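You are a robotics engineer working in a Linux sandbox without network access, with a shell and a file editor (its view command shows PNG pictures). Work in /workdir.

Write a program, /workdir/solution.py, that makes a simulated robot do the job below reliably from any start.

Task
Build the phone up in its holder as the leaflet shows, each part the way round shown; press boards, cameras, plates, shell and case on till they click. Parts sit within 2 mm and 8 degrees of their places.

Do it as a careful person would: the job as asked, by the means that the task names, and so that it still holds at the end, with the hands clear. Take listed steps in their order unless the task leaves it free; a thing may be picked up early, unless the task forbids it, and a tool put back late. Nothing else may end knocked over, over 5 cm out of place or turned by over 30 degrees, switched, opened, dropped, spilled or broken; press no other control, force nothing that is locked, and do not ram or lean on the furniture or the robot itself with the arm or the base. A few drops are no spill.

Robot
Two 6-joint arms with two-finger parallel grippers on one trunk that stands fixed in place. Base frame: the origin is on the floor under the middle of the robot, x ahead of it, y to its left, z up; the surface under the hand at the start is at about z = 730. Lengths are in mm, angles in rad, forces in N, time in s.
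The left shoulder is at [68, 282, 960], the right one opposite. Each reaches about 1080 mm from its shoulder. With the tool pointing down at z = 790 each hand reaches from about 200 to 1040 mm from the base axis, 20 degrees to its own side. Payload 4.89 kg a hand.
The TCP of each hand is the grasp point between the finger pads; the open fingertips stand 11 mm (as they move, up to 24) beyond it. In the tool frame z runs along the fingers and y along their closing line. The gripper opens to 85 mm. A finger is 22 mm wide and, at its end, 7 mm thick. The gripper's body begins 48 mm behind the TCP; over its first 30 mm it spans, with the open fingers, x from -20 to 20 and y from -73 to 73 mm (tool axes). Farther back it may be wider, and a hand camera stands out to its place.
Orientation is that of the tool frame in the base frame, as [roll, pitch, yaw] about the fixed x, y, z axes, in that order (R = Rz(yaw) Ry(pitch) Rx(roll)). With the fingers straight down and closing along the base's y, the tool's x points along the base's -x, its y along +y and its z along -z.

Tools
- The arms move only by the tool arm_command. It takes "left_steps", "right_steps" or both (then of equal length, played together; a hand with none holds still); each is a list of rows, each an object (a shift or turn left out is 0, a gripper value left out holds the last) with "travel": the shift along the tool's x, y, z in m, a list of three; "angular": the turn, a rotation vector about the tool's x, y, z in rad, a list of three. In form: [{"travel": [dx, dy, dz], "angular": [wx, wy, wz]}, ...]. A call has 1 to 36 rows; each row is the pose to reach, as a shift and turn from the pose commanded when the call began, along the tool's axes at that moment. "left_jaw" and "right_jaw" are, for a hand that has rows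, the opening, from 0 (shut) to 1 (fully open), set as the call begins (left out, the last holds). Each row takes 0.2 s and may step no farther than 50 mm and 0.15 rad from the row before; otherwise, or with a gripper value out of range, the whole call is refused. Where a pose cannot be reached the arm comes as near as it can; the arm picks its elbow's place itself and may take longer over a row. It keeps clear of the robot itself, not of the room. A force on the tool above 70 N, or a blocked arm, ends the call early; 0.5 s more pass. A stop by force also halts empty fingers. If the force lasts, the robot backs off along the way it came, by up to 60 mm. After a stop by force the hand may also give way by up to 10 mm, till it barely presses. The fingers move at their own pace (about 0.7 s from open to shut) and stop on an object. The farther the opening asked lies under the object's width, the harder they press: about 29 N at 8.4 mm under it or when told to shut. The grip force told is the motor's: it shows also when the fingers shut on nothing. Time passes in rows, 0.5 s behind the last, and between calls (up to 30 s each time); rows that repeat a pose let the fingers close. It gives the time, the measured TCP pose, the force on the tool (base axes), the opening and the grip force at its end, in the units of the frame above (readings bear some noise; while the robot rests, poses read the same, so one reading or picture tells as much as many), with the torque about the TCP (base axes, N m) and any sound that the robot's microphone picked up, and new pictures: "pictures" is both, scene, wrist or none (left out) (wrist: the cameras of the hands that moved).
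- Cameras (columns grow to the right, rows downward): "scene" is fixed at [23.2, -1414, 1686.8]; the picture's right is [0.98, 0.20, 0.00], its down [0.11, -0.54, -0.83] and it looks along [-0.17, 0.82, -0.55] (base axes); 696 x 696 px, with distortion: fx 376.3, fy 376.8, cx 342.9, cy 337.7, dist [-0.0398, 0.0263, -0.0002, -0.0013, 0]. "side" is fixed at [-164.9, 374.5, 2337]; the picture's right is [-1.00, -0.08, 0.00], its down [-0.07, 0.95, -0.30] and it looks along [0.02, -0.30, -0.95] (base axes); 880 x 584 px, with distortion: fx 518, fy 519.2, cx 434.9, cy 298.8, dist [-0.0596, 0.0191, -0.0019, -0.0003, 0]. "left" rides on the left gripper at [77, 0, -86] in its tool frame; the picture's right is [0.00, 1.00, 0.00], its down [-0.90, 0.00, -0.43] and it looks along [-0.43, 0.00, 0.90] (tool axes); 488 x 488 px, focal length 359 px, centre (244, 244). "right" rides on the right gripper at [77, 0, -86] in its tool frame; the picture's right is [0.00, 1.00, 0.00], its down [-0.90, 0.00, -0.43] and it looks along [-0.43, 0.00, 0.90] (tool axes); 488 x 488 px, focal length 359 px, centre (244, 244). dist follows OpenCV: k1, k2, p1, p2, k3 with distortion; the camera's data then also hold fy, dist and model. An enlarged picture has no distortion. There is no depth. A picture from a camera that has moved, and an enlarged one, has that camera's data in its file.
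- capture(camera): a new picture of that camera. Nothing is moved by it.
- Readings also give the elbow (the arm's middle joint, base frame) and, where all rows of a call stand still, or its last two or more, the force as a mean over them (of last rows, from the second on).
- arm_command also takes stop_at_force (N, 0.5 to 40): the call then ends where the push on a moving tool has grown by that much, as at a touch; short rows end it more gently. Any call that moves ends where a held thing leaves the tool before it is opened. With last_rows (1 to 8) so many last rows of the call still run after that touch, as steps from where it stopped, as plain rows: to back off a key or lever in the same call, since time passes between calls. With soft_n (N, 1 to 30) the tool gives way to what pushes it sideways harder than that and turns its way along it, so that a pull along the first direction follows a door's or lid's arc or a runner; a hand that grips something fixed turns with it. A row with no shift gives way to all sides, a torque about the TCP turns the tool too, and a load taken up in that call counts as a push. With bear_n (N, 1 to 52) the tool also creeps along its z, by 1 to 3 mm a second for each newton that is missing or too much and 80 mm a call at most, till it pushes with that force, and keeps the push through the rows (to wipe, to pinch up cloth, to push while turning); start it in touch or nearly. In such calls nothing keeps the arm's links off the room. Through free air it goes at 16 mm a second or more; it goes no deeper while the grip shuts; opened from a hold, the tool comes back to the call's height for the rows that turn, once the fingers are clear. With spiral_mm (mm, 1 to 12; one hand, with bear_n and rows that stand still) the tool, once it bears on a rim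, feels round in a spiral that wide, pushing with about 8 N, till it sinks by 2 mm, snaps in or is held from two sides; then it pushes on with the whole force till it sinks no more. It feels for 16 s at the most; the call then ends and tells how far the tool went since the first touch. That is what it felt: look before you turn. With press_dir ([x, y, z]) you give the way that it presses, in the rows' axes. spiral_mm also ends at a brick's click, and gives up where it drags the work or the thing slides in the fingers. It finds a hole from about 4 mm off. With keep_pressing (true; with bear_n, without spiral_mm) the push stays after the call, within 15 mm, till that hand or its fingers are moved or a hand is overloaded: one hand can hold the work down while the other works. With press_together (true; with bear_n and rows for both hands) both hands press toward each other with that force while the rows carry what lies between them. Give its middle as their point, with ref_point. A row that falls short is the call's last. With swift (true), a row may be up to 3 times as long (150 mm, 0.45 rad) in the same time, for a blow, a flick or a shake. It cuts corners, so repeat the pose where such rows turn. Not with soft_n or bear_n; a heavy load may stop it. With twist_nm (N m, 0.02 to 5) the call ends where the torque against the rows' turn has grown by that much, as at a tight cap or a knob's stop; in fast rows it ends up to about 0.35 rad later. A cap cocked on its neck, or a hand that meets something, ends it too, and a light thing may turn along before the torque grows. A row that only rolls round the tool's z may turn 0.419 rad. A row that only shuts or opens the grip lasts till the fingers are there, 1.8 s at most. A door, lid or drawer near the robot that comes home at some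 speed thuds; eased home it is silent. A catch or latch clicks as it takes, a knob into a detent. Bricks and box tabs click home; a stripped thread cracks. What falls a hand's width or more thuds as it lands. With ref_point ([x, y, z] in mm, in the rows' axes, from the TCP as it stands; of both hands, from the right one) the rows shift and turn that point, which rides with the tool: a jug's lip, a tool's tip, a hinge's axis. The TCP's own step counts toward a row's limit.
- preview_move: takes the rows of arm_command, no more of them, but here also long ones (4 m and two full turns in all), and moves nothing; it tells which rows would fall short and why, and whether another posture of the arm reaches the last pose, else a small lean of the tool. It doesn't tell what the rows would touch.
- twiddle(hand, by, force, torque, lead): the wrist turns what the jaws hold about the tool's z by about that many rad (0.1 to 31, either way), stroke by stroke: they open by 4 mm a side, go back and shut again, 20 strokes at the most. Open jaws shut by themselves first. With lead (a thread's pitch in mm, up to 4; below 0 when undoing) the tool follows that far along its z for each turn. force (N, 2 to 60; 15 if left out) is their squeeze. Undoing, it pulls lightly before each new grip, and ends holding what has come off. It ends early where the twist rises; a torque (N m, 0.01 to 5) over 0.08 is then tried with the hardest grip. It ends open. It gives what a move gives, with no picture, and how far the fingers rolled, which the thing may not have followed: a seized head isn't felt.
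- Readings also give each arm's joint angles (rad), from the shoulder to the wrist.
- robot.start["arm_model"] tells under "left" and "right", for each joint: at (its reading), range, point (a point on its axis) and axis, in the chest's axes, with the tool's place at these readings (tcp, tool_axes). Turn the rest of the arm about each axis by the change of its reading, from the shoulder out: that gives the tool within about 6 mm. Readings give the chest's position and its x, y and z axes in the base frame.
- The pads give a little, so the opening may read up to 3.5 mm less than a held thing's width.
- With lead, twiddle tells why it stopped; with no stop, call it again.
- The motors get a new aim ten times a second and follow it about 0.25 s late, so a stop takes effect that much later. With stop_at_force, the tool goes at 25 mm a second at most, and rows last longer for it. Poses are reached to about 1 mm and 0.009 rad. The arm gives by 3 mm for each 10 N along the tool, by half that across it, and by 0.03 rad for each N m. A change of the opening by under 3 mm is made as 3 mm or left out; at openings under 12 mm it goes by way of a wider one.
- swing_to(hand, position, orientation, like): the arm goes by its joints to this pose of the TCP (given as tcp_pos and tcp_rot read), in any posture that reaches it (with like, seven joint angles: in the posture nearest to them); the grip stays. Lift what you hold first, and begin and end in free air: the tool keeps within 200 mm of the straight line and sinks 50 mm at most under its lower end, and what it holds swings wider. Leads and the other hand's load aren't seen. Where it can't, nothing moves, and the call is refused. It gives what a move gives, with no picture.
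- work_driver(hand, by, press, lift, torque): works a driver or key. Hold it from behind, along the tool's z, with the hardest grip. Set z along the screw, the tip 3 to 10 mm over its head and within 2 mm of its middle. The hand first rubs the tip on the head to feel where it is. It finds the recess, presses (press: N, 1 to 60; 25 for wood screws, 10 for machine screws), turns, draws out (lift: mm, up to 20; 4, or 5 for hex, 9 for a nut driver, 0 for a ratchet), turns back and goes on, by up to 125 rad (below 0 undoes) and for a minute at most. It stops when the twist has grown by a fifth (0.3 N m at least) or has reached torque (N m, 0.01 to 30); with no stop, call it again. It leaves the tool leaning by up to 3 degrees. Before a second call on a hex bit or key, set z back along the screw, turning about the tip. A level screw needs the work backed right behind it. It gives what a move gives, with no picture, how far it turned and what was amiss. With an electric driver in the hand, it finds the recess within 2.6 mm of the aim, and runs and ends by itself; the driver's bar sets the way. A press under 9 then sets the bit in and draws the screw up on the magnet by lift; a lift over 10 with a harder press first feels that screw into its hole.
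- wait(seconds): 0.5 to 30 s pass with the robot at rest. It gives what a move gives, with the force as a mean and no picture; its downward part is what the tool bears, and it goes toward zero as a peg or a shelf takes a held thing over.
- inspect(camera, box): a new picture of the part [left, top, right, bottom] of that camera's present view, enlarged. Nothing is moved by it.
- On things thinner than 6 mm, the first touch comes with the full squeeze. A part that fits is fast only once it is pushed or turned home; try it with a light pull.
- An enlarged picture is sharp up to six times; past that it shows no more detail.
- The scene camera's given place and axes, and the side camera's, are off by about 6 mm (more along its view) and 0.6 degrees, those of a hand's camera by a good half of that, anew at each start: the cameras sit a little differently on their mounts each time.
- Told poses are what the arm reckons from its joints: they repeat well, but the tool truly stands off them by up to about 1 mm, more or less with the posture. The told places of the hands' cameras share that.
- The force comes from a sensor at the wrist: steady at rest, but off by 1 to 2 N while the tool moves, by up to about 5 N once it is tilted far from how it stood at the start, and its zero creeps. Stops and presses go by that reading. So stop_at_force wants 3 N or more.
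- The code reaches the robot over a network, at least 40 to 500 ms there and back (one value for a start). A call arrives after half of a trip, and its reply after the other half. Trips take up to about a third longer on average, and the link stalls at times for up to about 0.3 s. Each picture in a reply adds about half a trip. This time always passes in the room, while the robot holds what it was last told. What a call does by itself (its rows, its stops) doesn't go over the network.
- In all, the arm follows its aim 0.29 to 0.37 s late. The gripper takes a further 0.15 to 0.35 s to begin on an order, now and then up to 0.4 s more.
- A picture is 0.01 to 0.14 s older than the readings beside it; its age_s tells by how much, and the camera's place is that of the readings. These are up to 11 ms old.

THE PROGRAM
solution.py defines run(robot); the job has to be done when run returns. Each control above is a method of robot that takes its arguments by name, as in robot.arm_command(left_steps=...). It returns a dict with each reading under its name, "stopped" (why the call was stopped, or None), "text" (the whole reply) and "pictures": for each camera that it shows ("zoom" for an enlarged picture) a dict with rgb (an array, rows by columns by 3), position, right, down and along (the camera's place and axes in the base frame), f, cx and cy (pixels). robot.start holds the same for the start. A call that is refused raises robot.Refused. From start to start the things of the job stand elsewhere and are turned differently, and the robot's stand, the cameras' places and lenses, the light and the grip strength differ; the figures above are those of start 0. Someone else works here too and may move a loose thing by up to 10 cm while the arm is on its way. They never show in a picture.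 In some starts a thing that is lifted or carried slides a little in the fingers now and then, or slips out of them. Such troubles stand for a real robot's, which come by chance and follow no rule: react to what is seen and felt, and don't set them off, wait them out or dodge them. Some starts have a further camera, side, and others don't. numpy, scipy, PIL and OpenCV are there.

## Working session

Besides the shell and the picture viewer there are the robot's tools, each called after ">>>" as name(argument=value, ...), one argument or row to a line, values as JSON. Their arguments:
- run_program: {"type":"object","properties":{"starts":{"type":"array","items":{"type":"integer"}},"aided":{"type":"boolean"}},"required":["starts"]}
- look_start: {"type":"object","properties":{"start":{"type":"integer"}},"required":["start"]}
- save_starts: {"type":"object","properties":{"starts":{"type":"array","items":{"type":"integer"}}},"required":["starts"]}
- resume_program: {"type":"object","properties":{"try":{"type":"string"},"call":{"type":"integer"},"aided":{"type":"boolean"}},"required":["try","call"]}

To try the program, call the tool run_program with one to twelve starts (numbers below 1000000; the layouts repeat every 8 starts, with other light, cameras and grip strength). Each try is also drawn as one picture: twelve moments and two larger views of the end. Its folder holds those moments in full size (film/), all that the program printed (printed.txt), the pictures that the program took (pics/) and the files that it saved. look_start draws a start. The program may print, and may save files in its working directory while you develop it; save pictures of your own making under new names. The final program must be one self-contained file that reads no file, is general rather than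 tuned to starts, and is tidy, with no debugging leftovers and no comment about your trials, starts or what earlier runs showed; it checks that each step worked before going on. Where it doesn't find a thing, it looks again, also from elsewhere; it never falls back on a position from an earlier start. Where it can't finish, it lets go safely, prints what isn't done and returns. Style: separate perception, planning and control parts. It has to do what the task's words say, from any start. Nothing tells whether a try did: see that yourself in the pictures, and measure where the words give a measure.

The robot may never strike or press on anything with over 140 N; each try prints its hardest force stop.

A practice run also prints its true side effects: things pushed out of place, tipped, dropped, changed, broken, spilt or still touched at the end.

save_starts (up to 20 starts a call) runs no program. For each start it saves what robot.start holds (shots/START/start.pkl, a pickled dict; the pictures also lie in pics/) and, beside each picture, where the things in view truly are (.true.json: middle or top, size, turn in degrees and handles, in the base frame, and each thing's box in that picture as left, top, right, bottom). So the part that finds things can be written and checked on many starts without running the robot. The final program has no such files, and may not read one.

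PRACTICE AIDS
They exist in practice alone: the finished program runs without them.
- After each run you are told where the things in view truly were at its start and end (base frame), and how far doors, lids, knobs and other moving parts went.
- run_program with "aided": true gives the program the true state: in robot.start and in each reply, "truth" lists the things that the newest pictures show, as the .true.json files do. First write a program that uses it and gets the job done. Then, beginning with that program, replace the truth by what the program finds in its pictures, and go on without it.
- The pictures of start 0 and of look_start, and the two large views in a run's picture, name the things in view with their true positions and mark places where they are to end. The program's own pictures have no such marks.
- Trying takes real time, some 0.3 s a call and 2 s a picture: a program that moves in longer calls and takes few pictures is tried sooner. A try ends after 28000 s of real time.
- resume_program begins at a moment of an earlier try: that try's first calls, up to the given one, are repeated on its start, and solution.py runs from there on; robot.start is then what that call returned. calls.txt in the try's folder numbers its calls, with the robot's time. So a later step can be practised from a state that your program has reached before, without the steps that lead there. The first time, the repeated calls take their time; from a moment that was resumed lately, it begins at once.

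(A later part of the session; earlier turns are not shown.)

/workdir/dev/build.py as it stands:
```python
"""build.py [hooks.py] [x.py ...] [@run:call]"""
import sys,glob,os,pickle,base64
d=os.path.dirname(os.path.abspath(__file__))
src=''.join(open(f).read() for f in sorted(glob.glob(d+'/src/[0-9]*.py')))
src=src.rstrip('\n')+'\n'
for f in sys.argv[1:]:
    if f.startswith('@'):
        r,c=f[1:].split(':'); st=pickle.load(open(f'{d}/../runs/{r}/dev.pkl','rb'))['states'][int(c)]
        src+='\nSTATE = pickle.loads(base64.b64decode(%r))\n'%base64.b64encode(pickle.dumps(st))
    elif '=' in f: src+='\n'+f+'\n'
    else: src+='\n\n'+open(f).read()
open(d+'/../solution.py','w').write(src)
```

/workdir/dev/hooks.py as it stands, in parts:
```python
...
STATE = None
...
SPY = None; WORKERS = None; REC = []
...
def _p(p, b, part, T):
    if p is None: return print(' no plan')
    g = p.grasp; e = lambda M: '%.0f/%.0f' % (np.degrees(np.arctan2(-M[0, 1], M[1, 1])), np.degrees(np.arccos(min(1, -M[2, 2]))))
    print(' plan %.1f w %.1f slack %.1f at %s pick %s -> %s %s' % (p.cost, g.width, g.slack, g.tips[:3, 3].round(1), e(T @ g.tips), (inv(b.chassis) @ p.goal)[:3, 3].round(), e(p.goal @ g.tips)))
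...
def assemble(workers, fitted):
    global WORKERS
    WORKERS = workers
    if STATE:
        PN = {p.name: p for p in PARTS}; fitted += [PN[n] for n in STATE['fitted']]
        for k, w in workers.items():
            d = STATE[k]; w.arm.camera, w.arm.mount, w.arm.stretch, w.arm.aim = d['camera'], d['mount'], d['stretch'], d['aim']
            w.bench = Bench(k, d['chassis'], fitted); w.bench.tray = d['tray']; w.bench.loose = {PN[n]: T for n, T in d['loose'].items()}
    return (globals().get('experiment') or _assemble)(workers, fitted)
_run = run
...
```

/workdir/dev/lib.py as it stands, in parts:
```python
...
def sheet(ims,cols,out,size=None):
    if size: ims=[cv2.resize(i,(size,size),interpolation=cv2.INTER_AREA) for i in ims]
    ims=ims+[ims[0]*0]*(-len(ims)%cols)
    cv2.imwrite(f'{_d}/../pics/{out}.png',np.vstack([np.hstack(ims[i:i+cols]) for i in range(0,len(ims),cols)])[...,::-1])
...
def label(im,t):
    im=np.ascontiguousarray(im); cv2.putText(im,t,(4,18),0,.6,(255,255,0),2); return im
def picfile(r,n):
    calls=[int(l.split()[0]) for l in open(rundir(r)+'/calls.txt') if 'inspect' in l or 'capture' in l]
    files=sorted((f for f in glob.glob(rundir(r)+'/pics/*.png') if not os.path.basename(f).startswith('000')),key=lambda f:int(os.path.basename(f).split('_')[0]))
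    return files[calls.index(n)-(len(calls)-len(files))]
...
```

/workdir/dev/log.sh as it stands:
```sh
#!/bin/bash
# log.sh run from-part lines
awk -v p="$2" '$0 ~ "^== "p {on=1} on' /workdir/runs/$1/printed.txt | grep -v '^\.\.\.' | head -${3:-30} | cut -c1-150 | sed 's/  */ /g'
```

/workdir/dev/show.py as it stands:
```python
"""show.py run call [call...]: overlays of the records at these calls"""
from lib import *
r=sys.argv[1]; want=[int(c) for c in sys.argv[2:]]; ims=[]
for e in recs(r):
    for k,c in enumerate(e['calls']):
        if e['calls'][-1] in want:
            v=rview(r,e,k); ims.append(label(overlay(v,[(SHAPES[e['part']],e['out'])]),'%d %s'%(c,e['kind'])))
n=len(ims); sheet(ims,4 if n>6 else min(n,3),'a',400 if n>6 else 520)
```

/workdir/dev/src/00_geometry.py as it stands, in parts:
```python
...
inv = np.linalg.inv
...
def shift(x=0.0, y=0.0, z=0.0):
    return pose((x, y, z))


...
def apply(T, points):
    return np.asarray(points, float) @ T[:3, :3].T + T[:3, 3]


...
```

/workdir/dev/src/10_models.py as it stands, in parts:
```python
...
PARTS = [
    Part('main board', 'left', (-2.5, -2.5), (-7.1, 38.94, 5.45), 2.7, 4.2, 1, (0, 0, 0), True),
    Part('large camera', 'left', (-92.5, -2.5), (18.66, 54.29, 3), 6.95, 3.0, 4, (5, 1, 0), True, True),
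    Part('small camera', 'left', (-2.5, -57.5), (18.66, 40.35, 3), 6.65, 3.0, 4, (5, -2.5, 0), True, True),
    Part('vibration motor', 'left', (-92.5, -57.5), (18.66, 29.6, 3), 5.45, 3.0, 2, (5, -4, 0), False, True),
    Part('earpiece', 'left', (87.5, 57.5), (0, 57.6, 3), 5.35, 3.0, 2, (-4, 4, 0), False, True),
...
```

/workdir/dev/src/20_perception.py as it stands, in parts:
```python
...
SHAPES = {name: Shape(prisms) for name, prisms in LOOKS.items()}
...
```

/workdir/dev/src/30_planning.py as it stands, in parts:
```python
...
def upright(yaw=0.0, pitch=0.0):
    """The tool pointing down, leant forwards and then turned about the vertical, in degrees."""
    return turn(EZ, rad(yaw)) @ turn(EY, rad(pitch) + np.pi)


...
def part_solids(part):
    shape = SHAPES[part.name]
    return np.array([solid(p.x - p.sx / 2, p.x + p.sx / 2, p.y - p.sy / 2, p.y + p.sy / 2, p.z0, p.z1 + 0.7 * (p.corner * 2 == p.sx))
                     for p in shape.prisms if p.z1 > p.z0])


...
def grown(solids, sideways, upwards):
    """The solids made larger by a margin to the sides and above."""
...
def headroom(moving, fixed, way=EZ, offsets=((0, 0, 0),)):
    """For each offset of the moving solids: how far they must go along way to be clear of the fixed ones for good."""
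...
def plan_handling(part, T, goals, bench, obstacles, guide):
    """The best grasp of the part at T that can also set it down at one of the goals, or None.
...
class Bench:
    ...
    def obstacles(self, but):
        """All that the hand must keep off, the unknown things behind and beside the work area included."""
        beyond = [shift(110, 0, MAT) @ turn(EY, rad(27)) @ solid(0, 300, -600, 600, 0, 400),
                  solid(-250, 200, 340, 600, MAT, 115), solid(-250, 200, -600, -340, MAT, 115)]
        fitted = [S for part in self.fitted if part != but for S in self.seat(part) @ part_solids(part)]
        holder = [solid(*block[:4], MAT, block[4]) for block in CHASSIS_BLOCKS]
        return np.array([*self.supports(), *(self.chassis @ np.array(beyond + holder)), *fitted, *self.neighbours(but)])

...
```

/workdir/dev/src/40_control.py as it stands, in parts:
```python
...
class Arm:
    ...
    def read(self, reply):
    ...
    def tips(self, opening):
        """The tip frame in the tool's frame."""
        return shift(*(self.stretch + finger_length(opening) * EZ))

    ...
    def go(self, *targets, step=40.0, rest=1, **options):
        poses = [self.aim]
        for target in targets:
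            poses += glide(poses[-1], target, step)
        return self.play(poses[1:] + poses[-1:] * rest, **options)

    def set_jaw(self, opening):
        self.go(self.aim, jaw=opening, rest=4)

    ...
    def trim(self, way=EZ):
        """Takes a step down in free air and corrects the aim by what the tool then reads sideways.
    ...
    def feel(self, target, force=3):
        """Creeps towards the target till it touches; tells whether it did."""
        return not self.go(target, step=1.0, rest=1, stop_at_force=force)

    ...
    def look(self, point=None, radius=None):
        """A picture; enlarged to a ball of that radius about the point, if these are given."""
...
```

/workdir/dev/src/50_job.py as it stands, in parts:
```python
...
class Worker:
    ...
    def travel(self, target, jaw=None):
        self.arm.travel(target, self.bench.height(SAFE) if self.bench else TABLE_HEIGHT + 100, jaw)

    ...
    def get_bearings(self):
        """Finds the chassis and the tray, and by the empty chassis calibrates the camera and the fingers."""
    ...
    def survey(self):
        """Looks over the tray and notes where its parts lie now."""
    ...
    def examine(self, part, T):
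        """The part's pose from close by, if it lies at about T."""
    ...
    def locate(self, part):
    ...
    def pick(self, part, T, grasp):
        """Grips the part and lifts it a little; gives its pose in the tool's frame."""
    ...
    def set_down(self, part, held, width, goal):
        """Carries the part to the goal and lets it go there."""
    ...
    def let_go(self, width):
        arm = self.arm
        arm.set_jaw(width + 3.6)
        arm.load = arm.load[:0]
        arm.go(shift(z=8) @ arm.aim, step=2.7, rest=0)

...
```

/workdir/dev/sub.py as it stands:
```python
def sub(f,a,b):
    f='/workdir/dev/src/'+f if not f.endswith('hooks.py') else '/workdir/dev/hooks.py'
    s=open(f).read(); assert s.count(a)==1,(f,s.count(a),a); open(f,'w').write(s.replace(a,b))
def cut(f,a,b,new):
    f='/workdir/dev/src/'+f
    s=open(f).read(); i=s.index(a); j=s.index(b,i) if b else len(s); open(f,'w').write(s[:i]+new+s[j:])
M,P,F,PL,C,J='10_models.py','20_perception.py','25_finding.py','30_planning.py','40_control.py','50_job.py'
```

>>> resume_program(
  try="010_start3",
  call=255,
)

```text
start 3: the program ran to its end; ended at 395 s after 0 calls; force stops 0; side effects: none; picture: runs/011_start3/film.png
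truly, at the start (base frame, mm): earpiece middle [620.0, 255.0, 743.0], turned -90.0 degrees; loudspeaker middle [434.0, 238.0, 736.0], turned -90.0 degrees; lithium battery middle [630.0, -165.0, 743.0], turned -90.0 degrees; sim carrier middle [632.0, -238.0, 737.0], turned -99.0 degrees; main board middle [530.0, 195.0, 741.0], turned -90.0 degrees; board shield middle [619.0, 206.0, 740.0], turned -86.0 degrees; large camera middle [440.0, 195.0, 744.0], turned -90.0 degrees; small camera middle [530.0, 140.0, 743.0], turned -90.0 degrees; charging board middle [579.0, 166.0, 735.0], turned -93.0 degrees; antenna plate middle [565.0, 255.0, 738.0], turned -90.0 degrees; rear shell middle [440.0, -200.0, 743.0], turned -90.0 degrees; bumper case middle [535.0, -200.0, 745.0], turned -90.0 degrees; precision driver middle [626.0, 351.0, 795.0], turned -90.0 degrees; precision driver middle [662.0, 351.0, 795.0], turned -90.0 degrees; precision driver middle [626.0, 387.0, 795.0], turned -90.0 degrees; precision driver middle [662.0, 387.0, 795.0], turned -90.0 degrees
truly, at the end (base frame, mm): vibration motor middle [599.0, 29.0, 756.0], turned -91.0 degrees; earpiece middle [581.0, 57.0, 756.0], turned -93.0 degrees; loudspeaker middle [434.0, 238.0, 736.0], turned -90.0 degrees; lithium battery middle [630.0, -165.0, 743.0], turned -90.0 degrees; sim carrier middle [632.0, -238.0, 737.0], turned -99.0 degrees; main board middle [573.0, 39.0, 757.0], turned -90.0 degrees; board shield middle [619.0, 206.0, 740.0], turned -86.0 degrees; large camera middle [599.0, 54.0, 757.0], turned -90.0 degrees; small camera middle [599.0, 40.0, 756.0], turned -92.0 degrees; charging board middle [579.0, 166.0, 735.0], turned -93.0 degrees; antenna plate middle [565.0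, 255.0, 738.0], turned -90.0 degrees; rear shell middle [440.0, -200.0, 743.0], turned -90.0 degrees; bumper case middle [535.0, -200.0, 745.0], turned -90.0 degrees; phone chassis middle [580.0, 0.0, 755.0], turned -90.0 degrees; precision driver middle [626.0, 351.0, 795.0], turned -90.0 degrees; phone leaflet middle [860.0, 4.0, 863.0], turned -93.0 degrees
....................................................................................................................................................................................................................................................................................................................................................................................................................................................................................................................................................................................................................................................................................................................................................................................................................................................................................................................................................................................................................................................................................................................................................................................................................................................................................................................................................................................................................................................................................................................................................................................................................................................................................................................................................................................................................................................................................................................................................................................................................................................................................................................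...............................................................................................................................................................................................................................................................................................................................................................................................................................................................................
```

```bash
cd /workdir/dev; grep -v '^\.\.\.' ../runs/011_start3/printed.txt; ls ../runs/011_start3; tail -2 ../runs/011_start3/calls.txt | cut -c1-200
```

```text
Traceback (most recent call last):
  File "solution.py", line 1632, in run
    try: _run(SPY)
         ~~~~^^^^^
  File "solution.py", line 1546, in run
    workers = {side: Worker(robot, side, fitted) for side in ('left', 'right')}
                     ~~~~~~^^^^^^^^^^^^^^^^^^^^^
  File "solution.py", line 1250, in __init__
    self.arm, self.fitted = Arm(robot, side), fitted
                            ~~~^^^^^^^^^^^^^
  File "solution.py", line 1123, in __init__
    picture = robot.start['pictures'][side]
              ~~~~~~~~~~~~~~~~~~~~~~~^^^^^^
KeyError: 'left'

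end call 255 cpu 1
calls.txt
dev.pkl
film
film.png
pics
printed.txt
solution.py
254 394.6 s arm_command
255 394.7 s inspect
```

```bash
cd /workdir/dev; python3 - <<'E'
from sub import *
sub('hooks.py',"    try: _run(SPY)\n","""    if STATE:
        SPY.start = dict(SPY.wait(seconds=0.5)); SPY.start['pictures'] = {k: SPY.capture(camera=k)['pictures'][k] for k in ('left', 'right')}
    try: _run(SPY)
""")
E
python3 build.py hooks.py @010_start3:255
```

```text
(no output)
```

>>> resume_program(
  try="010_start3",
  call=255,
)

```text
start 3: the program ran to its end; ended at 929 s after 338 calls; force stops 0; side effects: none; picture: runs/012_start3/film.png
truly, at the start (base frame, mm): earpiece middle [620.0, 255.0, 743.0], turned -90.0 degrees; loudspeaker middle [434.0, 238.0, 736.0], turned -90.0 degrees; lithium battery middle [630.0, -165.0, 743.0], turned -90.0 degrees; sim carrier middle [632.0, -238.0, 737.0], turned -99.0 degrees; main board middle [530.0, 195.0, 741.0], turned -90.0 degrees; board shield middle [619.0, 206.0, 740.0], turned -86.0 degrees; large camera middle [440.0, 195.0, 744.0], turned -90.0 degrees; small camera middle [530.0, 140.0, 743.0], turned -90.0 degrees; charging board middle [579.0, 166.0, 735.0], turned -93.0 degrees; antenna plate middle [565.0, 255.0, 738.0], turned -90.0 degrees; rear shell middle [440.0, -200.0, 743.0], turned -90.0 degrees; bumper case middle [535.0, -200.0, 745.0], turned -90.0 degrees; precision driver middle [626.0, 351.0, 795.0], turned -90.0 degrees; precision driver middle [662.0, 351.0, 795.0], turned -90.0 degrees; precision driver middle [626.0, 387.0, 795.0], turned -90.0 degrees; precision driver middle [662.0, 387.0, 795.0], turned -90.0 degrees
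truly, at the end (base frame, mm): vibration motor middle [599.0, 30.0, 756.0], turned -87.0 degrees; earpiece middle [580.0, 57.0, 756.0], turned -88.0 degrees; loudspeaker middle [593.0, -51.0, 756.0], turned -90.0 degrees; lithium battery middle [581.0, -8.0, 756.0], turned -90.0 degrees; sim carrier middle [632.0, -238.0, 737.0], turned -99.0 degrees; main board middle [573.0, 39.0, 757.0], turned -90.0 degrees; board shield middle [573.0, 39.0, 760.0], turned -90.0 degrees; large camera middle [599.0, 54.0, 757.0], turned -90.0 degrees; small camera middle [599.0, 40.0, 756.0], turned -91.0 degrees; charging board middle [567.0, -51.0, 755.0], turned -89.0 degrees; antenna plate middle [577.0, 184.0, 734.0], turned -83.0 degrees; rear shell middle [440.0, -200.0, 743.0], turned -90.0 degrees; bumper case middle [535.0, -200.0, 745.0], turned -90.0 degrees; precision driver middle [626.0, 351.0, 795.0], turned -90.0 degrees; phone chassis middle [580.0, 0.0, 755.0], turned -90.0 degrees; precision driver middle [662.0, 351.0, 795.0], turned -90.0 degrees
............................................................................................................................................................................................................................................................................................................................................................................................................................................................................................................................................................................................................................................................................................................................................................................................................................................................................................................................................................................................................................................................................................................................................................................................................................................................................................................................................................................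.......................................................................................................................................................................................................................................................................................................................................................................................................................................................................................................................................................................................................................................................................................................................................................................................................................................................................................................................................................................................................................................................................................................................................................................................................................
```

```bash
cd /workdir/dev; ./log.sh 012_start3 charging 150
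```

```text
== charging board (call 258, cpu 1)
 #264 measure 0.77/0.77/0.78 [ -0.3 166. -17.5] [-0. -0. -2.8]
 plan 9.2 w 18.8 slack 1.2 at [0. 0. 0.4] pick -2/0 -> [-137. 196. -10.] 0/0
 #267 follow 0.81/0.68 [-0.34 -0.28 -0.03] [ 0.2 -0.5 -0. ] open 21.7
 #271 gripped 0.60/0.58 [-0.04 0. 0.05] [ 0.2 -0.2 -0.1] open 18.3
 #274 in_hand 0.93 open 18.3
 drop 0.0 left -0.2 [1.1 0.6 0.9] [ 0.53 0.19 -0.15]
 #279 in_hand 0.94 open 18.3
 #286 measure 0.79/0.79/0.78 [-137. 196.2 -10. ] [ 0. -0. 0.7]
 plan 6.9 w 18.8 slack 2.5 at [10.5 0. -1.4] pick 1/0 -> [-13. -51. 3.] 0/0
 #289 follow 0.80/0.73 [-0.17 -0.29 -0.04] [-0.1 -0.5 0. ] open 23.6
 #293 gripped 0.76/0.60 [-0.07 -0.09 0.06] [-0.2 -0.3 0.3] open 18.3
 #296 in_hand 0.86 open 18.3
 drop 6.8 left 0.8 [0.3 0.3 1.3] [-0.07 -0.04 7.53]
 #301 in_hand 0.91 open 18.3
 #308 in_place 0.73/0.73/0.69 [-0.19 -0.05 0.64] [-0.2 0.7 0.6]
 touch 1.91 0
 #312 heard: snap
 press 22 0.21 1
== loudspeaker (call 313, cpu 11)
 #320 measure 0.85/0.85/0.93 [-144.5 238.6 -16.6] [ 0. -0. -0.4]
 plan 0.4 w 24.8 slack 2.5 at [ 0. -2.1 2.3] pick 90/0 -> [-137. 256. -10.] 90/0
 #323 follow 0.90/0.97 [-0.04 0.33 0.1 ] [-0.2 -0.1 0. ] open 30.1
 #327 gripped 0.82/0.91 [ 0.01 0.58 -0.14] [ 1.8 -0.2 0.3] open 24.8
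 #330 in_hand 0.94 open 24.8
 drop 0.0 left 0.2 [0.5 0.2 0.8] [-0.61 0.02 0.15]
 #335 in_hand 0.93 open 24.8
 #342 measure 0.81/0.81/0.94 [-138. 255.1 -9.6] [ 0. -0. -0.2]
 plan 1.8 w 18.8 slack 2.5 at [-9.1 0. 3. ] pick 0/0 -> [ 12. -51. 3.] 0/0
 #345 follow 0.93/0.91 [-0.02 -0.02 -0.09] [-0.1 -0. 0. ] open 23.9
 #349 gripped 0.75/0.88 [ 0.53 0.04 -0.06] [ 0.4 -0.4 0.1] open 18.9
 #352 in_hand 0.95 open 18.9
 drop 1.7 left 0.6 [0.7 0.7 0.9] [0.42 0.13 2.32]
 #357 in_hand 0.94 open 18.9
 #364 in_place 0.89/0.89/0.92 [ 0.4 0.08 -0.25] [ 0. -0.8 0.5]
 touch 0.45 0
 press 6 0.45 0
== battery (call 373, cpu 17)
 #379 measure 0.86/0.93/0.85 [ 50.1 -165. -10.4] [ 0. -0. 0.]
 plan 1.3 w 50.5 slack 2.5 at [ 0. -0. 3.6] pick -90/0 -> [ 0. -8. 3.] -90/0
 #382 follow 0.97/0.83 [0.02 0.09 0.12] [-0.1 -0.1 -0.1] open 55.2
 #386 gripped 0.91/0.78 [-0.03 0.17 0.34] [-0.1 -0.6 0. ] open 50.8
 #389 in_hand 0.93 open 50.8
 drop 1.2 left 1.1 [ 0.3 -0.1 1. ] [-0.39 0.13 2.33]
 #394 in_hand 0.89 open 50.8
 #401 in_place 0.85/0.96/0.86 [ 0.15 0.27 -1.04] [ 0.2 -0.3 -0. ]
 #401 measure 0.77/0.93/0.86 seat [ 0.16 0.23 -0.55] [ 0. 0. -0.]
 touch 0.20 0
 press 6 0.30 0
== board shield (call 410, cpu 25)
 #416 measure 0.83/0.83/0.96 [ 40.2 206.2 -10.3] [-28.1 0.4 3.5]
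 plan 1.9 w 34.1 slack 2.5 at [ 0. 3.5 -0.7] pick -86/16 -> [-137. 256. -10.] -90/12
 #419 follow 0.85/0.94 [-0.21 -0.22 0.09] [ 0.7 -0.1 0.2] open 39.1
 #423 gripped 0.77/0.84 [ 0.01 -0.62 -0.22] [0.3 1. 0.1] open 34.1
 #426 in_hand 0.95 open 34.1
 drop 0.0 left -0.2 [0.4 0.4 1.5] [-0.08 -0.33 -0.24]
 #431 in_hand 0.96 open 34.1
 #438 measure 0.90/0.90/0.95 [-137. 256.5 -10.1] [-0. -0. -0.4]
 plan 2.6 w 26.1 slack 2.5 at [ 0. 0. -1.] pick -0/0 -> [-7. 39. 8.] 0/0
 #441 follow 0.93/0.84 [0.18 0.12 0.1 ] [ 0.1 -0.6 -0. ] open 31.3
 #445 gripped 0.74/0.72 [ 0.02 -0.06 0.11] [-1.1 -0.6 0.3] open 26.0
 #448 in_hand 0.95 open 26.0
 drop 3.0 left -0.1 [0.1 0.2 1.2] [-0.23 0.34 2.84]
 #453 in_hand 0.96 open 26.0
 #460 in_place 0.88/0.88/0.91 [-0.27 -0. 1.93] [-0. -0.3 0. ]
 touch 2.45 0
 #464 heard: snap
 press 22 1.05 1
== antenna plate (call 465, cpu 32)
 #472 measure 0.91/0.91/0.89 [-13.5 255. -12.9] [-0.2 9.8 -0.2]
 plan 2.7 w 18.8 slack 2.5 at [ 0. 0. -1.] pick 0/10 -> [ 0. -51. 8.] 0/0
 #475 follow 0.90/0.82 [-0.14 -0.14 -0.02] [-0.1 -0.1 -0. ] open 23.2
 #479 gripped 0.30/0.48 [2.55 0.19 0.01] [-0.1 -1.6 0.9] open 17.7
Trying again: the antenna plate is not seen between the fingers.
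 #486 measure 0.91/0.91/0.88 [-12.8 254.3 -13. ] [-0.4 9.5 0.9]
 plan 2.7 w 18.8 slack 2.5 at [ 0. 0. -1.] pick 1/10 -> [ 0. -51. 8.] 0/0
 #489 follow 0.90/0.80 [-0.06 -0.34 -0.02] [ 0. -0.1 -0. ] open 23.2
 #493 gripped 0.73/0.65 [0.43 0.03 0.09] [ 0.9 -0.5 0.7] open 18.9
 #495 stopped in row 10 (left hand): the held thing left the tool; the commanded pose is now the measured one
Trying again: the left arm did not get where it was sent (stopped in row 10 (left hand): the held thing left the tool; the commanded pose is now the m
 #501 measure 0.02/0.02/0.07 [-14. 155.1 11.4] [-0. -0. 1.4]
 #507 measure 0.92/0.92/0.85 [ -3.9 200.9 -17.2] [-0. -0. 0.6]
 plan 9.0 w 18.8 slack 1.2 at [0. 0. 0.4] pick 1/0 -> [-47. 256. -10.] 0/0
 #510 follow 0.91/0.77 [ 0.15 -0.01 0.01] [-0.2 -0.5 -0. ] open 21.7
Trying again: the fingers did not close on the antenna plate.
 #520 measure 0.91/0.91/0.83 [ -3.5 197.6 -17.2] [-0. -0. 1.4]
 plan 9.0 w 18.8 slack 1.2 at [0. 0. 0.4] pick 2/0 -> [-47. 256. -10.] 0/0
 #523 follow 0.91/0.78 [-0.07 -0.03 0.02] [-0.1 -0.5 0. ] open 21.1
Trying again: the fingers did not close on the antenna plate.
 #533 measure 0.92/0.92/0.87 [ -3.2 195. -17.2] [-0. -0. 1.8]
 plan 9.0 w 18.8 slack 1.2 at [0. 0. 0.4] pick 2/0 -> [-47. 256. -10.] 0/0
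 #536 follow 0.91/0.76 [-0.16 0.09 -0.01] [-0.2 -0.3 -0. ] open 21.1
Trying again: the fingers did not close on the antenna plate.
 #546 measure 0.92/0.92/0.85 [ -3. 191.6 -17.2] [-0. -0. 3.3]
 plan 9.0 w 18.8 slack 1.2 at [0. 0. 0.4] pick 4/0 -> [-47. 256. -10.] 0/0
 #549 follow 0.91/0.76 [-0.07 -0.1 -0. ] [-0.2 -0.4 0.1] open 21.1
Trying again: the fingers did not close on the antenna plate.
 #559 measure 0.91/0.91/0.86 [ -2.9 191.3 -17. ] [-0. -0. 4.]
 plan 9.0 w 18.8 slack 1.2 at [0. 0. 0.4] pick 4/0 -> [-47. 256. -10.] 0/0
 #562 follow 0.90/0.78 [-0.1 -0.15 0. ] [-0.2 -0.4 0.1] open 20.8
Trying again: the fingers did not close on the antenna plate.
 #572 measure 0.91/0.91/0.86 [ -2.5 188.7 -17. ] [-0. -0. 5.1]
 plan 9.0 w 18.8 slack 1.2 at [0. 0. 0.4] pick 5/0 -> [-47. 256. -10.] 0/0
 #575 follow 0.91/0.79 [ 0.01 -0.02 0.01] [-0.2 -0.5 0.1] open 20.8
Trying again: the fingers did not close on the antenna plate.
 #585 measure 0.91/0.91/0.86 [ -2.2 186.4 -17.2] [ 0. -0. 6.]
 plan 9.0 w 18.8 slack 1.2 at [0. 0. 0.4] pick 6/0 -> [-47. 256. -10.] 0/0
 #588 follow 0.91/0.79 [-0.19 0.16 -0.01] [-0.2 -0.4 -0. ] open 21.1
Trying again: the fingers did not close on the antenna plate.
Traceback (most recent call last):
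 File "solution.py", line 1634, in run
 try: _run(SPY)
 ~~~~^^^^^
 File "solution.py", line 1547, in run
 assemble(workers, fitted)
 ~~~~~~~~^^^^^^^^^^^^^^^^^
 File "solution.py", line 1627, in assemble
 return (globals().get('experiment') or _assemble)(workers, fitted)
 ~~~~~~~~~~~~~~~~~~~~~~~~~~~~~~~~~~~~~~~~~~^^^^^^^^^^^^^^^^^
 File "solution.py", line 1540, in assemble
 busy.fit(part)
 ~~~~~~~~^^^^^^
 File "solution.py", line 1616, in fit
 return _fit(w, part)
 File "solution.py", line 1526, in fit
 raise Trouble(f'the {part.name} could not be fitted')
<run_path>.Trouble: the antenna plate could not be fitted

end call 593 cpu 57
```

```bash
cd /workdir/dev; python3 show.py 012_start3 475 479 493 510 423 445
```

```text
(no output)
```

View /workdir/pics/a.png

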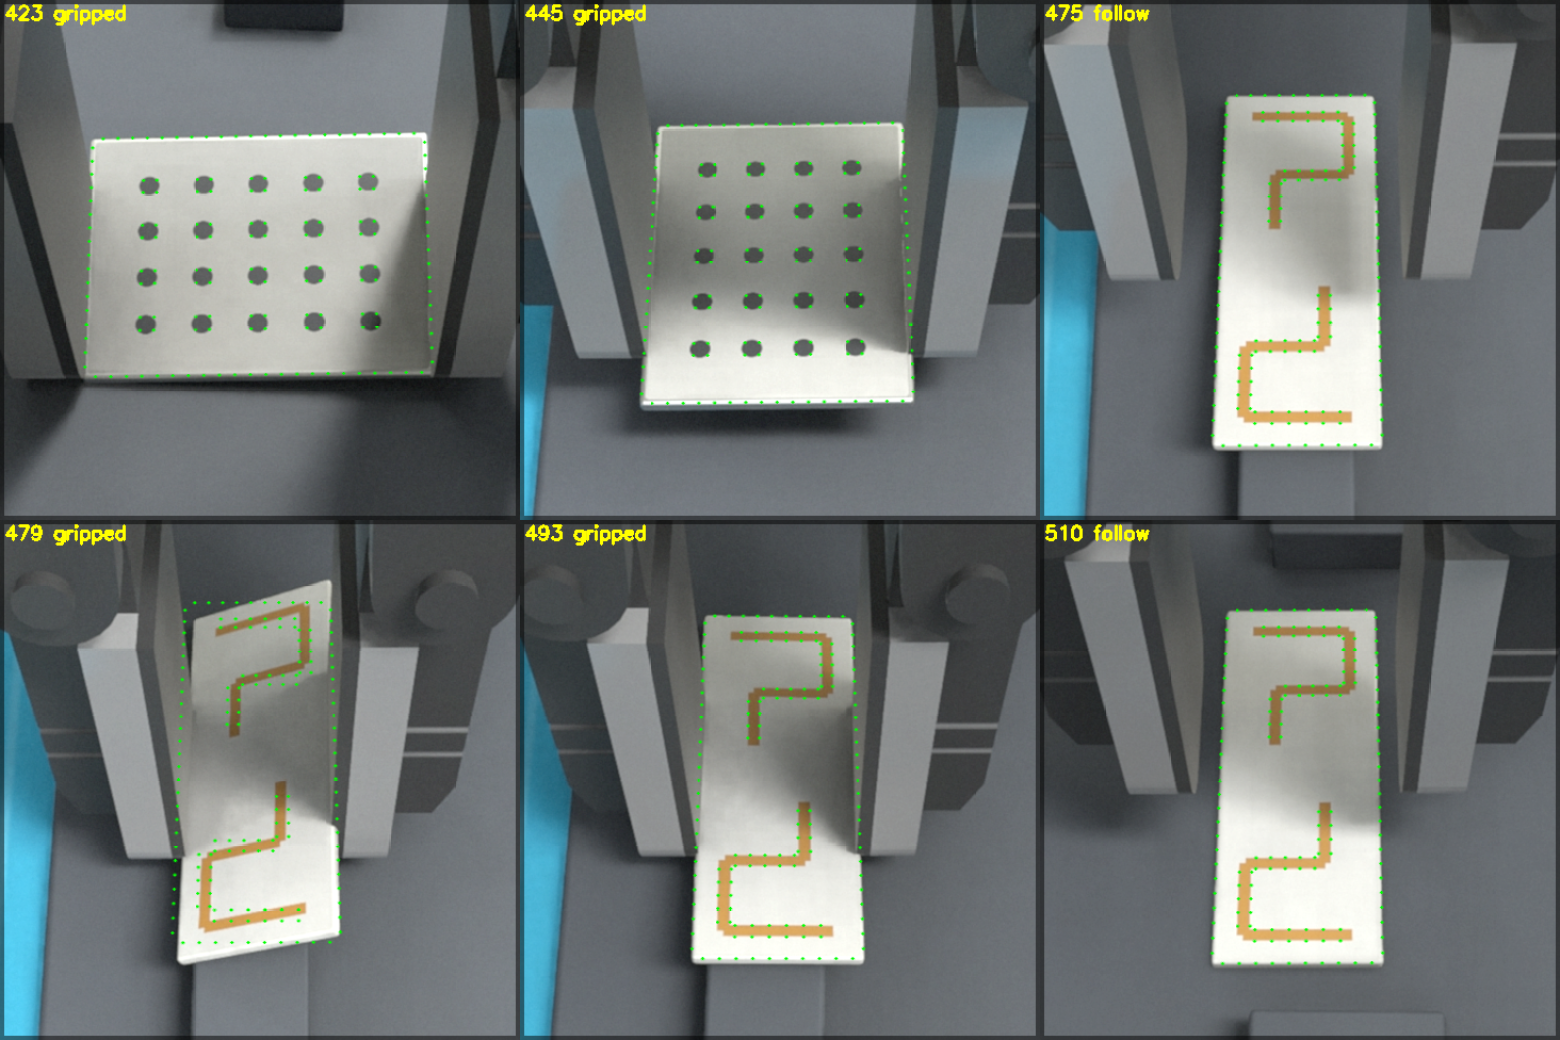

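```bash
cd /workdir/dev; cat > x4.py <<'E'
def experiment(workers, fitted):
    w = workers['left']; arm, b = w.arm, w.bench; arm.aim = arm.tcp
    part = next(p for p in PARTS if p.name == 'antenna plate'); shape = SHAPES[part.name]
    T = b.chassis @ shift(-3.9, 200.9, -17)
    for force, roll in ((0, 0), (5, 0), (15, 0)):
        T = w.examine(part, T)
        tool = T @ upright() @ inv(arm.tips(18.8))
        w.travel(shift(z=8) @ tool, 24)
        arm.trim(); arm.feel(shift(z=-3) @ tool); print('touch', arm.tcp[2, 3] - tool[2, 3], arm.force)
        arm.go(shift(z=-force / 2.7) @ arm.aim, rest=2); print(arm.force, arm.opening)
        arm.look(apply(T, shape.middle), 16); print('pic', SPY.n)
        arm.set_jaw(13); print('closed', arm.opening, arm.force)
        arm.look(apply(T, shape.middle), 16); print('pic', SPY.n)
        arm.go(shift(z=6 + force / 2.7) @ arm.aim, step=2, rest=2); print('lifted', arm.opening)
        arm.look(apply(T, shape.middle), 16); print('pic', SPY.n)
        arm.go(shift(z=-5) @ arm.aim, step=2); w.let_go(20)
E
python3 build.py hooks.py x4.py @012_start3:465
cat > pics.py <<'E'
"""pics.py run cols size call..."""
from lib import *
r=sys.argv[1]; ims=[]
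for c in sys.argv[4:]:
    a=np.array(Image.open(picfile(r,int(c))).convert('RGB')).astype(float); a=(np.clip(a/np.percentile(a,99.7),0,1)**0.75*255).astype(np.uint8)
    ims.append(label(a[::-1,::-1],c))
sheet(ims,int(sys.argv[2]),'a',int(sys.argv[3]))
E
```

```text
(no output)
```

>>> resume_program(
  try="012_start3",
  call=507,
)

```text
start 3: the program ran to its end; ended at 798 s after 7 calls; force stops 0; side effects: none; picture: runs/013_start3/film.png
truly, at the start (base frame, mm): earpiece middle [620.0, 255.0, 743.0], turned -90.0 degrees; loudspeaker middle [434.0, 238.0, 736.0], turned -90.0 degrees; lithium battery middle [630.0, -165.0, 743.0], turned -90.0 degrees; sim carrier middle [632.0, -238.0, 737.0], turned -99.0 degrees; main board middle [530.0, 195.0, 741.0], turned -90.0 degrees; board shield middle [619.0, 206.0, 740.0], turned -86.0 degrees; large camera middle [440.0, 195.0, 744.0], turned -90.0 degrees; small camera middle [530.0, 140.0, 743.0], turned -90.0 degrees; charging board middle [579.0, 166.0, 735.0], turned -93.0 degrees; antenna plate middle [565.0, 255.0, 738.0], turned -90.0 degrees; rear shell middle [440.0, -200.0, 743.0], turned -90.0 degrees; bumper case middle [535.0, -200.0, 745.0], turned -90.0 degrees; precision driver middle [626.0, 351.0, 795.0], turned -90.0 degrees; precision driver middle [662.0, 351.0, 795.0], turned -90.0 degrees; precision driver middle [626.0, 387.0, 795.0], turned -90.0 degrees; precision driver middle [662.0, 387.0, 795.0], turned -90.0 degrees
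truly, at the end (base frame, mm): vibration motor middle [599.0, 29.0, 756.0], turned -91.0 degrees; earpiece middle [580.0, 57.0, 756.0], turned -93.0 degrees; loudspeaker middle [592.0, -51.0, 756.0], turned -90.0 degrees; lithium battery middle [580.0, -9.0, 756.0], turned -90.0 degrees; sim carrier middle [632.0, -238.0, 737.0], turned -99.0 degrees; main board middle [573.0, 39.0, 757.0], turned -90.0 degrees; board shield middle [440.0, 250.0, 741.0], turned -85.0 degrees; large camera middle [599.0, 54.0, 757.0], turned -90.0 degrees; small camera middle [598.0, 40.0, 756.0], turned -92.0 degrees; charging board middle [566.0, -51.0, 755.0], turned -90.0 degrees; antenna plate middle [583.0, -52.0, 761.0], turned -87.0 degrees; rear shell middle [440.0, -200.0, 743.0], turned -90.0 degrees; bumper case middle [535.0, -200.0, 745.0], turned -90.0 degrees; precision driver middle [626.0, 351.0, 795.0], turned -90.0 degrees; precision driver middle [662.0, 351.0, 795.0], turned -90.0 degrees; precision driver middle [626.0, 387.0, 795.0], turned -90.0 degrees
......................................................................................................................................................................................................................................................................................................................................................................................................................................................................................................................................................................................................................................................................................................................................................................................................................................................................................................................................................................................................................................................................................................................................................................................................................................................................................................................................................................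.............................................................................................................................................................................................................................................................................................................................................................................................................................................................................................................................................................................................................................................................................................................................................................................................................................................................................................................................................................................................................................................................................................................................................................................................................................
```

```bash
cd /workdir/dev; grep -v '^\.\.\.' ../runs/013_start3/printed.txt; python3 pics.py 013_start3 3 400 $(grep ^pic ../runs/013_start3/printed.txt | cut -d' ' -f2)
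```

```text
 #472 measure 0.07/0.07/0.05 [-12.  195.8   2.5] [-0.  -0.   0.1]
Traceback (most recent call last):
  File "solution.py", line 1634, in run
    try: _run(SPY)
         ~~~~^^^^^
  File "solution.py", line 1547, in run
    assemble(workers, fitted)
    ~~~~~~~~^^^^^^^^^^^^^^^^^
  File "solution.py", line 1627, in assemble
    return (globals().get('experiment') or _assemble)(workers, fitted)
           ~~~~~~~~~~~~~~~~~~~~~~~~~~~~~~~~~~~~~~~~~~^^^^^^^^^^^^^^^^^
  File "solution.py", line 1647, in experiment
    tool = T @ upright() @ inv(arm.tips(18.8))
           ~~^~~~~~~~~~~
ValueError: matmul: Input operand 0 does not have enough dimensions (has 0, gufunc core with signature (n?,k),(k,m?)->(n?,m?) requires 1)

end call 472 cpu 1Traceback (most recent call last):
  File "/workdir/dev/pics.py", line 7, in <module>
    sheet(ims,int(sys.argv[2]),'a',int(sys.argv[3]))
    ~~~~~^^^^^^^^^^^^^^^^^^^^^^^^^^^^^^^^^^^^^^^^^^^
  File "/workdir/dev/lib.py", line 16, in sheet
    ims=ims+[ims[0]*0]*(-len(ims)%cols)
             ~~~^^^
IndexError: list index out of range
```

View /workdir/pics/a.png

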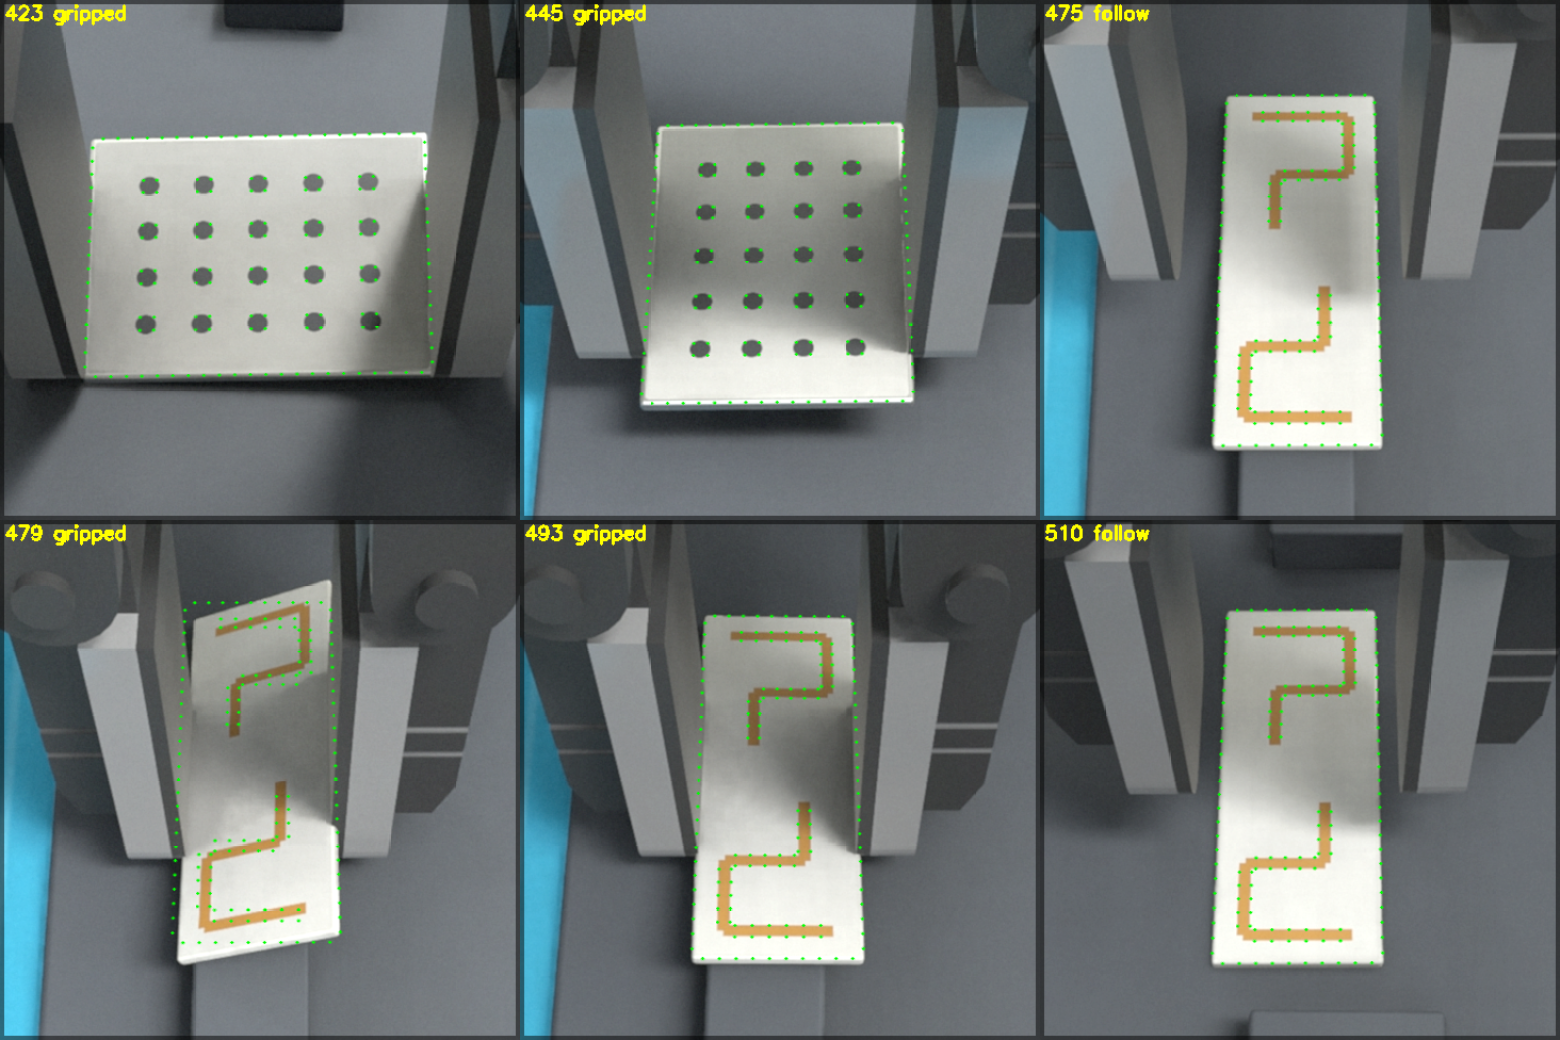

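```bash
cd /workdir/dev
cat > x4.py <<'E'
def lay(w, part, goal):
    b = w.bench; w.survey(); T = w.locate(part)
    plan = plan_handling(part, T, [(goal, 0)], b.chassis, b.obstacles(part), 6)
    _p(plan, b, part, T)
    w.set_down(part, w.pick(part, T, plan.grasp), plan.grasp.width, goal); b.loose[part] = goal
def experiment(workers, fitted):
    global BITE
    BITE = 3.5
    w = workers['left']; w.get_bearings(); arm, b = w.arm, w.bench
    part = next(p for p in PARTS if p.name == 'antenna plate'); shape = SHAPES[part.name]
    T = b.chassis @ shift(-95, 222, -17); lay(w, part, T)
    for force, roll in ((0, 0), (5, 0), (15, 0)):
        T = w.examine(part, T)
        tool = T @ upright() @ inv(arm.tips(18.8))
        w.travel(shift(z=8) @ tool, 24)
        arm.trim(); arm.feel(shift(z=-3) @ tool); print('touch', arm.tcp[2, 3] - tool[2, 3], arm.force)
        arm.go(shift(z=-force / 2.7) @ arm.aim, rest=2); print(arm.force, arm.opening)
        arm.look(apply(T, shape.middle), 16); print('pic', SPY.n)
        arm.set_jaw(13); print('closed', arm.opening, arm.force)
        arm.look(apply(T, shape.middle), 16); print('pic', SPY.n)
        arm.go(shift(z=6 + force / 2.7) @ arm.aim, step=2, rest=2); print('lifted', arm.opening)
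        arm.look(apply(T, shape.middle), 16); print('pic', SPY.n)
        arm.go(shift(z=-5) @ arm.aim, step=2); w.let_go(20)
E
python3 build.py hooks.py x4.py
```

```text
(no output)
```

>>> run_program(
  starts=[8],
)

```text
start 8: the program ran to its end; ended at 115 s after 64 calls; force stops 0; side effects: none; picture: runs/014_start8/film.png
truly, at the start (base frame, mm): earpiece middle [583.0, 247.0, 736.0], turned -97.0 degrees; loudspeaker middle [481.0, 217.0, 736.0], turned -92.0 degrees; lithium battery middle [630.0, -165.0, 743.0], turned -90.0 degrees; sim carrier middle [630.0, -250.0, 741.0], turned -90.0 degrees; main board middle [530.0, 195.0, 741.0], turned -90.0 degrees; board shield middle [602.0, 197.0, 739.0], turned -95.0 degrees; large camera middle [440.0, 195.0, 744.0], turned -90.0 degrees; small camera middle [530.0, 140.0, 743.0], turned -90.0 degrees; charging board middle [606.0, 156.0, 739.0], turned -92.0 degrees; antenna plate middle [530.0, 255.0, 741.0], turned -90.0 degrees; rear shell middle [440.0, -200.0, 743.0], turned -90.0 degrees; bumper case middle [536.0, -212.0, 745.0], turned -96.0 degrees; precision driver middle [662.0, 351.0, 795.0], turned -90.0 degrees; precision driver middle [626.0, 351.0, 795.0], turned -90.0 degrees; precision driver middle [662.0, 387.0, 795.0], turned -90.0 degrees; precision driver middle [626.0, 387.0, 795.0], turned -90.0 degrees
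truly, at the end (base frame, mm): earpiece middle [583.0, 247.0, 736.0], turned -97.0 degrees; loudspeaker middle [481.0, 216.0, 736.0], turned -93.0 degrees; lithium battery middle [630.0, -165.0, 743.0], turned -90.0 degrees; sim carrier middle [630.0, -250.0, 741.0], turned -90.0 degrees; main board middle [530.0, 195.0, 742.0], turned -90.0 degrees; board shield middle [602.0, 197.0, 739.0], turned -95.0 degrees; large camera middle [440.0, 195.0, 744.0], turned -90.0 degrees; small camera middle [530.0, 140.0, 743.0], turned -90.0 degrees; charging board middle [606.0, 156.0, 739.0], turned -92.0 degrees; antenna plate middle [486.0, 202.0, 737.0], turned -93.0 degrees; rear shell middle [440.0, -200.0, 743.0], turned -90.0 degrees; bumper case middle [536.0, -212.0, 745.0], turned -96.0 degrees; spare bit middle [548.0, 367.0, 748.0], turned -90.0 degrees; spare bit middle [548.0, 392.0, 748.0], turned -90.0 degrees; precision driver middle [626.0, 351.0, 795.0], turned -90.0 degrees; spare bit middle [548.0, 417.0, 748.0], turned -90.0 degrees
...................................................................................................................................................................................................................................................................................................................................................................................................................................................................................................................................................................................................................................................................................................................................................................................................................................................................................................................................................................................................................................................................................................................................................................................................................................................................................................................................................................................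................................................................................................................................................................................................................................................................................................................................................................................................................................................................................................................................................................................................................................................................................................................................................................................................................................................................................................................................................................................................................................................................................................................................................................................................................
```

```bash
cd /workdir/dev; grep -v '^\.\.\.' ../runs/014_start8/printed.txt; python3 pics.py 014_start8 3 400 $(grep ^pic ../runs/014_start8/printed.txt | cut -d' ' -f2)
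```

```text
['stopped', 'text', '1.00 times; it has an f, cx and cy of its own', 'pictures']
bearings left [580.02   0.07 750.38] stretch [-0.09  0.21 -0.12] tray [-47.18 197.19 -16.98] [-0.   0.   0.1]
 #25 measure 0.93/0.93/0.88 [-51.1 254.9 -10. ] [-0.  0. -0.]
 plan 2.1 w 49.0 slack 2.5 at [ 0.   0.  -2.4] pick 90/0 -> [-95. 222. -17.] 90/0
 #28 follow 0.68/0.75 [ 0.04 -0.26  0.19] [2.1 0.4 0.3] open 54.3
 #32 gripped 0.70/0.80 [0.14 0.77 0.38] [ 0.3 -0.5  1.4] open 48.9
 #35 in_hand 0.97  open 48.9
  drop 8.2 left 0.3 [ 0.6 -0.1 -0.2] [ 0.77 -0.07  8.48]
 #40 in_hand 0.98  open 48.9
 #47 measure 0.93/0.93/0.89 [-95. 222. -11.] [-0.  -0.  -1.7]
touch -1.332393856307931 [ 1.  -0.4  0.9]
[ 0.4 -0.4  0.4] 24.0
pic 52
closed 13.2 [ 0.4 -0.4  2.3]
pic 54
lifted 13.2
pic 56
 #64 measure 0.35/0.35/0.07 [-88.1 217.9 -31.5] [-0.2 25.1 -3.6]
Traceback (most recent call last):
  File "solution.py", line 1634, in run
    try: _run(SPY)
         ~~~~^^^^^
  File "solution.py", line 1547, in run
    assemble(workers, fitted)
    ~~~~~~~~^^^^^^^^^^^^^^^^^
  File "solution.py", line 1627, in assemble
    return (globals().get('experiment') or _assemble)(workers, fitted)
           ~~~~~~~~~~~~~~~~~~~~~~~~~~~~~~~~~~~~~~~~~~^^^^^^^^^^^^^^^^^
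  File "solution.py", line 1654, in experiment
    tool = T @ upright() @ inv(arm.tips(18.8))
           ~~^~~~~~~~~~~
ValueError: matmul: Input operand 0 does not have enough dimensions (has 0, gufunc core with signature (n?,k),(k,m?)->(n?,m?) requires 1)

end call 64 cpu 11
```

```bash
cd /workdir/dev; python3 - <<'E'
s=open('x4.py').read()
s=s.replace("def lay(w, part, goal):\n    b = w.bench; w.survey(); T = w.locate(part)\n","""def lay(w, part, goal=None):
    b = w.bench; w.survey(); T = w.locate(part)
    if goal is None:
        O = b.obstacles(part); S = part_solids(part)
        goal = next(G for m in (16, 13, 10) for x in range(-100, 101, 10) for y in range(-50, 51, 5) for G in [b.tray @ shift(x, y)] if headroom(grown(G @ S, m, 0), O)[0] < 0.1)
""").replace("b.loose[part] = goal\n","b.loose[part] = goal\n    return goal\n").replace("T = b.chassis @ shift(-95, 222, -17); lay(w, part, T)","T = lay(w, part)")
open('x4.py','w').write(s)
E
python3 build.py hooks.py x4.py
```

```text
(no output)
```

>>> run_program(
  starts=[8],
)

```text
start 8: the program ran to its end; ended at 156 s after 93 calls; force stops 0; side effects: none; picture: runs/015_start8/film.png
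truly, at the start (base frame, mm): earpiece middle [583.0, 247.0, 736.0], turned -97.0 degrees; loudspeaker middle [481.0, 217.0, 736.0], turned -92.0 degrees; lithium battery middle [630.0, -165.0, 743.0], turned -90.0 degrees; sim carrier middle [630.0, -250.0, 741.0], turned -90.0 degrees; main board middle [530.0, 195.0, 741.0], turned -90.0 degrees; board shield middle [602.0, 197.0, 739.0], turned -95.0 degrees; large camera middle [440.0, 195.0, 744.0], turned -90.0 degrees; small camera middle [530.0, 140.0, 743.0], turned -90.0 degrees; charging board middle [606.0, 156.0, 739.0], turned -92.0 degrees; antenna plate middle [530.0, 255.0, 741.0], turned -90.0 degrees; rear shell middle [440.0, -200.0, 743.0], turned -90.0 degrees; bumper case middle [536.0, -212.0, 745.0], turned -96.0 degrees; precision driver middle [662.0, 351.0, 795.0], turned -90.0 degrees; precision driver middle [626.0, 351.0, 795.0], turned -90.0 degrees; precision driver middle [662.0, 387.0, 795.0], turned -90.0 degrees; precision driver middle [626.0, 387.0, 795.0], turned -90.0 degrees
truly, at the end (base frame, mm): earpiece middle [583.0, 247.0, 736.0], turned -97.0 degrees; loudspeaker middle [481.0, 217.0, 736.0], turned -92.0 degrees; lithium battery middle [630.0, -165.0, 743.0], turned -90.0 degrees; sim carrier middle [630.0, -250.0, 741.0], turned -90.0 degrees; main board middle [530.0, 195.0, 741.0], turned -90.0 degrees; board shield middle [602.0, 197.0, 739.0], turned -95.0 degrees; large camera middle [440.0, 195.0, 744.0], turned -90.0 degrees; small camera middle [530.0, 140.0, 743.0], turned -90.0 degrees; charging board middle [606.0, 156.0, 739.0], turned -92.0 degrees; antenna plate middle [484.0, 141.0, 734.0], turned -89.0 degrees; rear shell middle [440.0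, -200.0, 743.0], turned -90.0 degrees; bumper case middle [536.0, -212.0, 745.0], turned -96.0 degrees; phone chassis middle [580.0, 0.0, 755.0], turned -90.0 degrees; spare bit middle [548.0, 367.0, 748.0], turned -90.0 degrees; precision driver middle [626.0, 351.0, 795.0], turned -90.0 degrees; spare bit middle [548.0, 392.0, 748.0], turned -90.0 degrees
.......................................................................................................................................................................................................................................................................................................................................................................................................................................................................................................................................................................................................................................................................................................................................................................................................................................................................................................................................................................................................................................................................................................................................................................................................................................................................................................................................................................................................................................................................................................................................................................................................................................................................................................................................................................................................................................................................................................................................................................................................................................................................................................................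............................................................................................................................................................................................................................................................................................................................................................................................................................................................................
```

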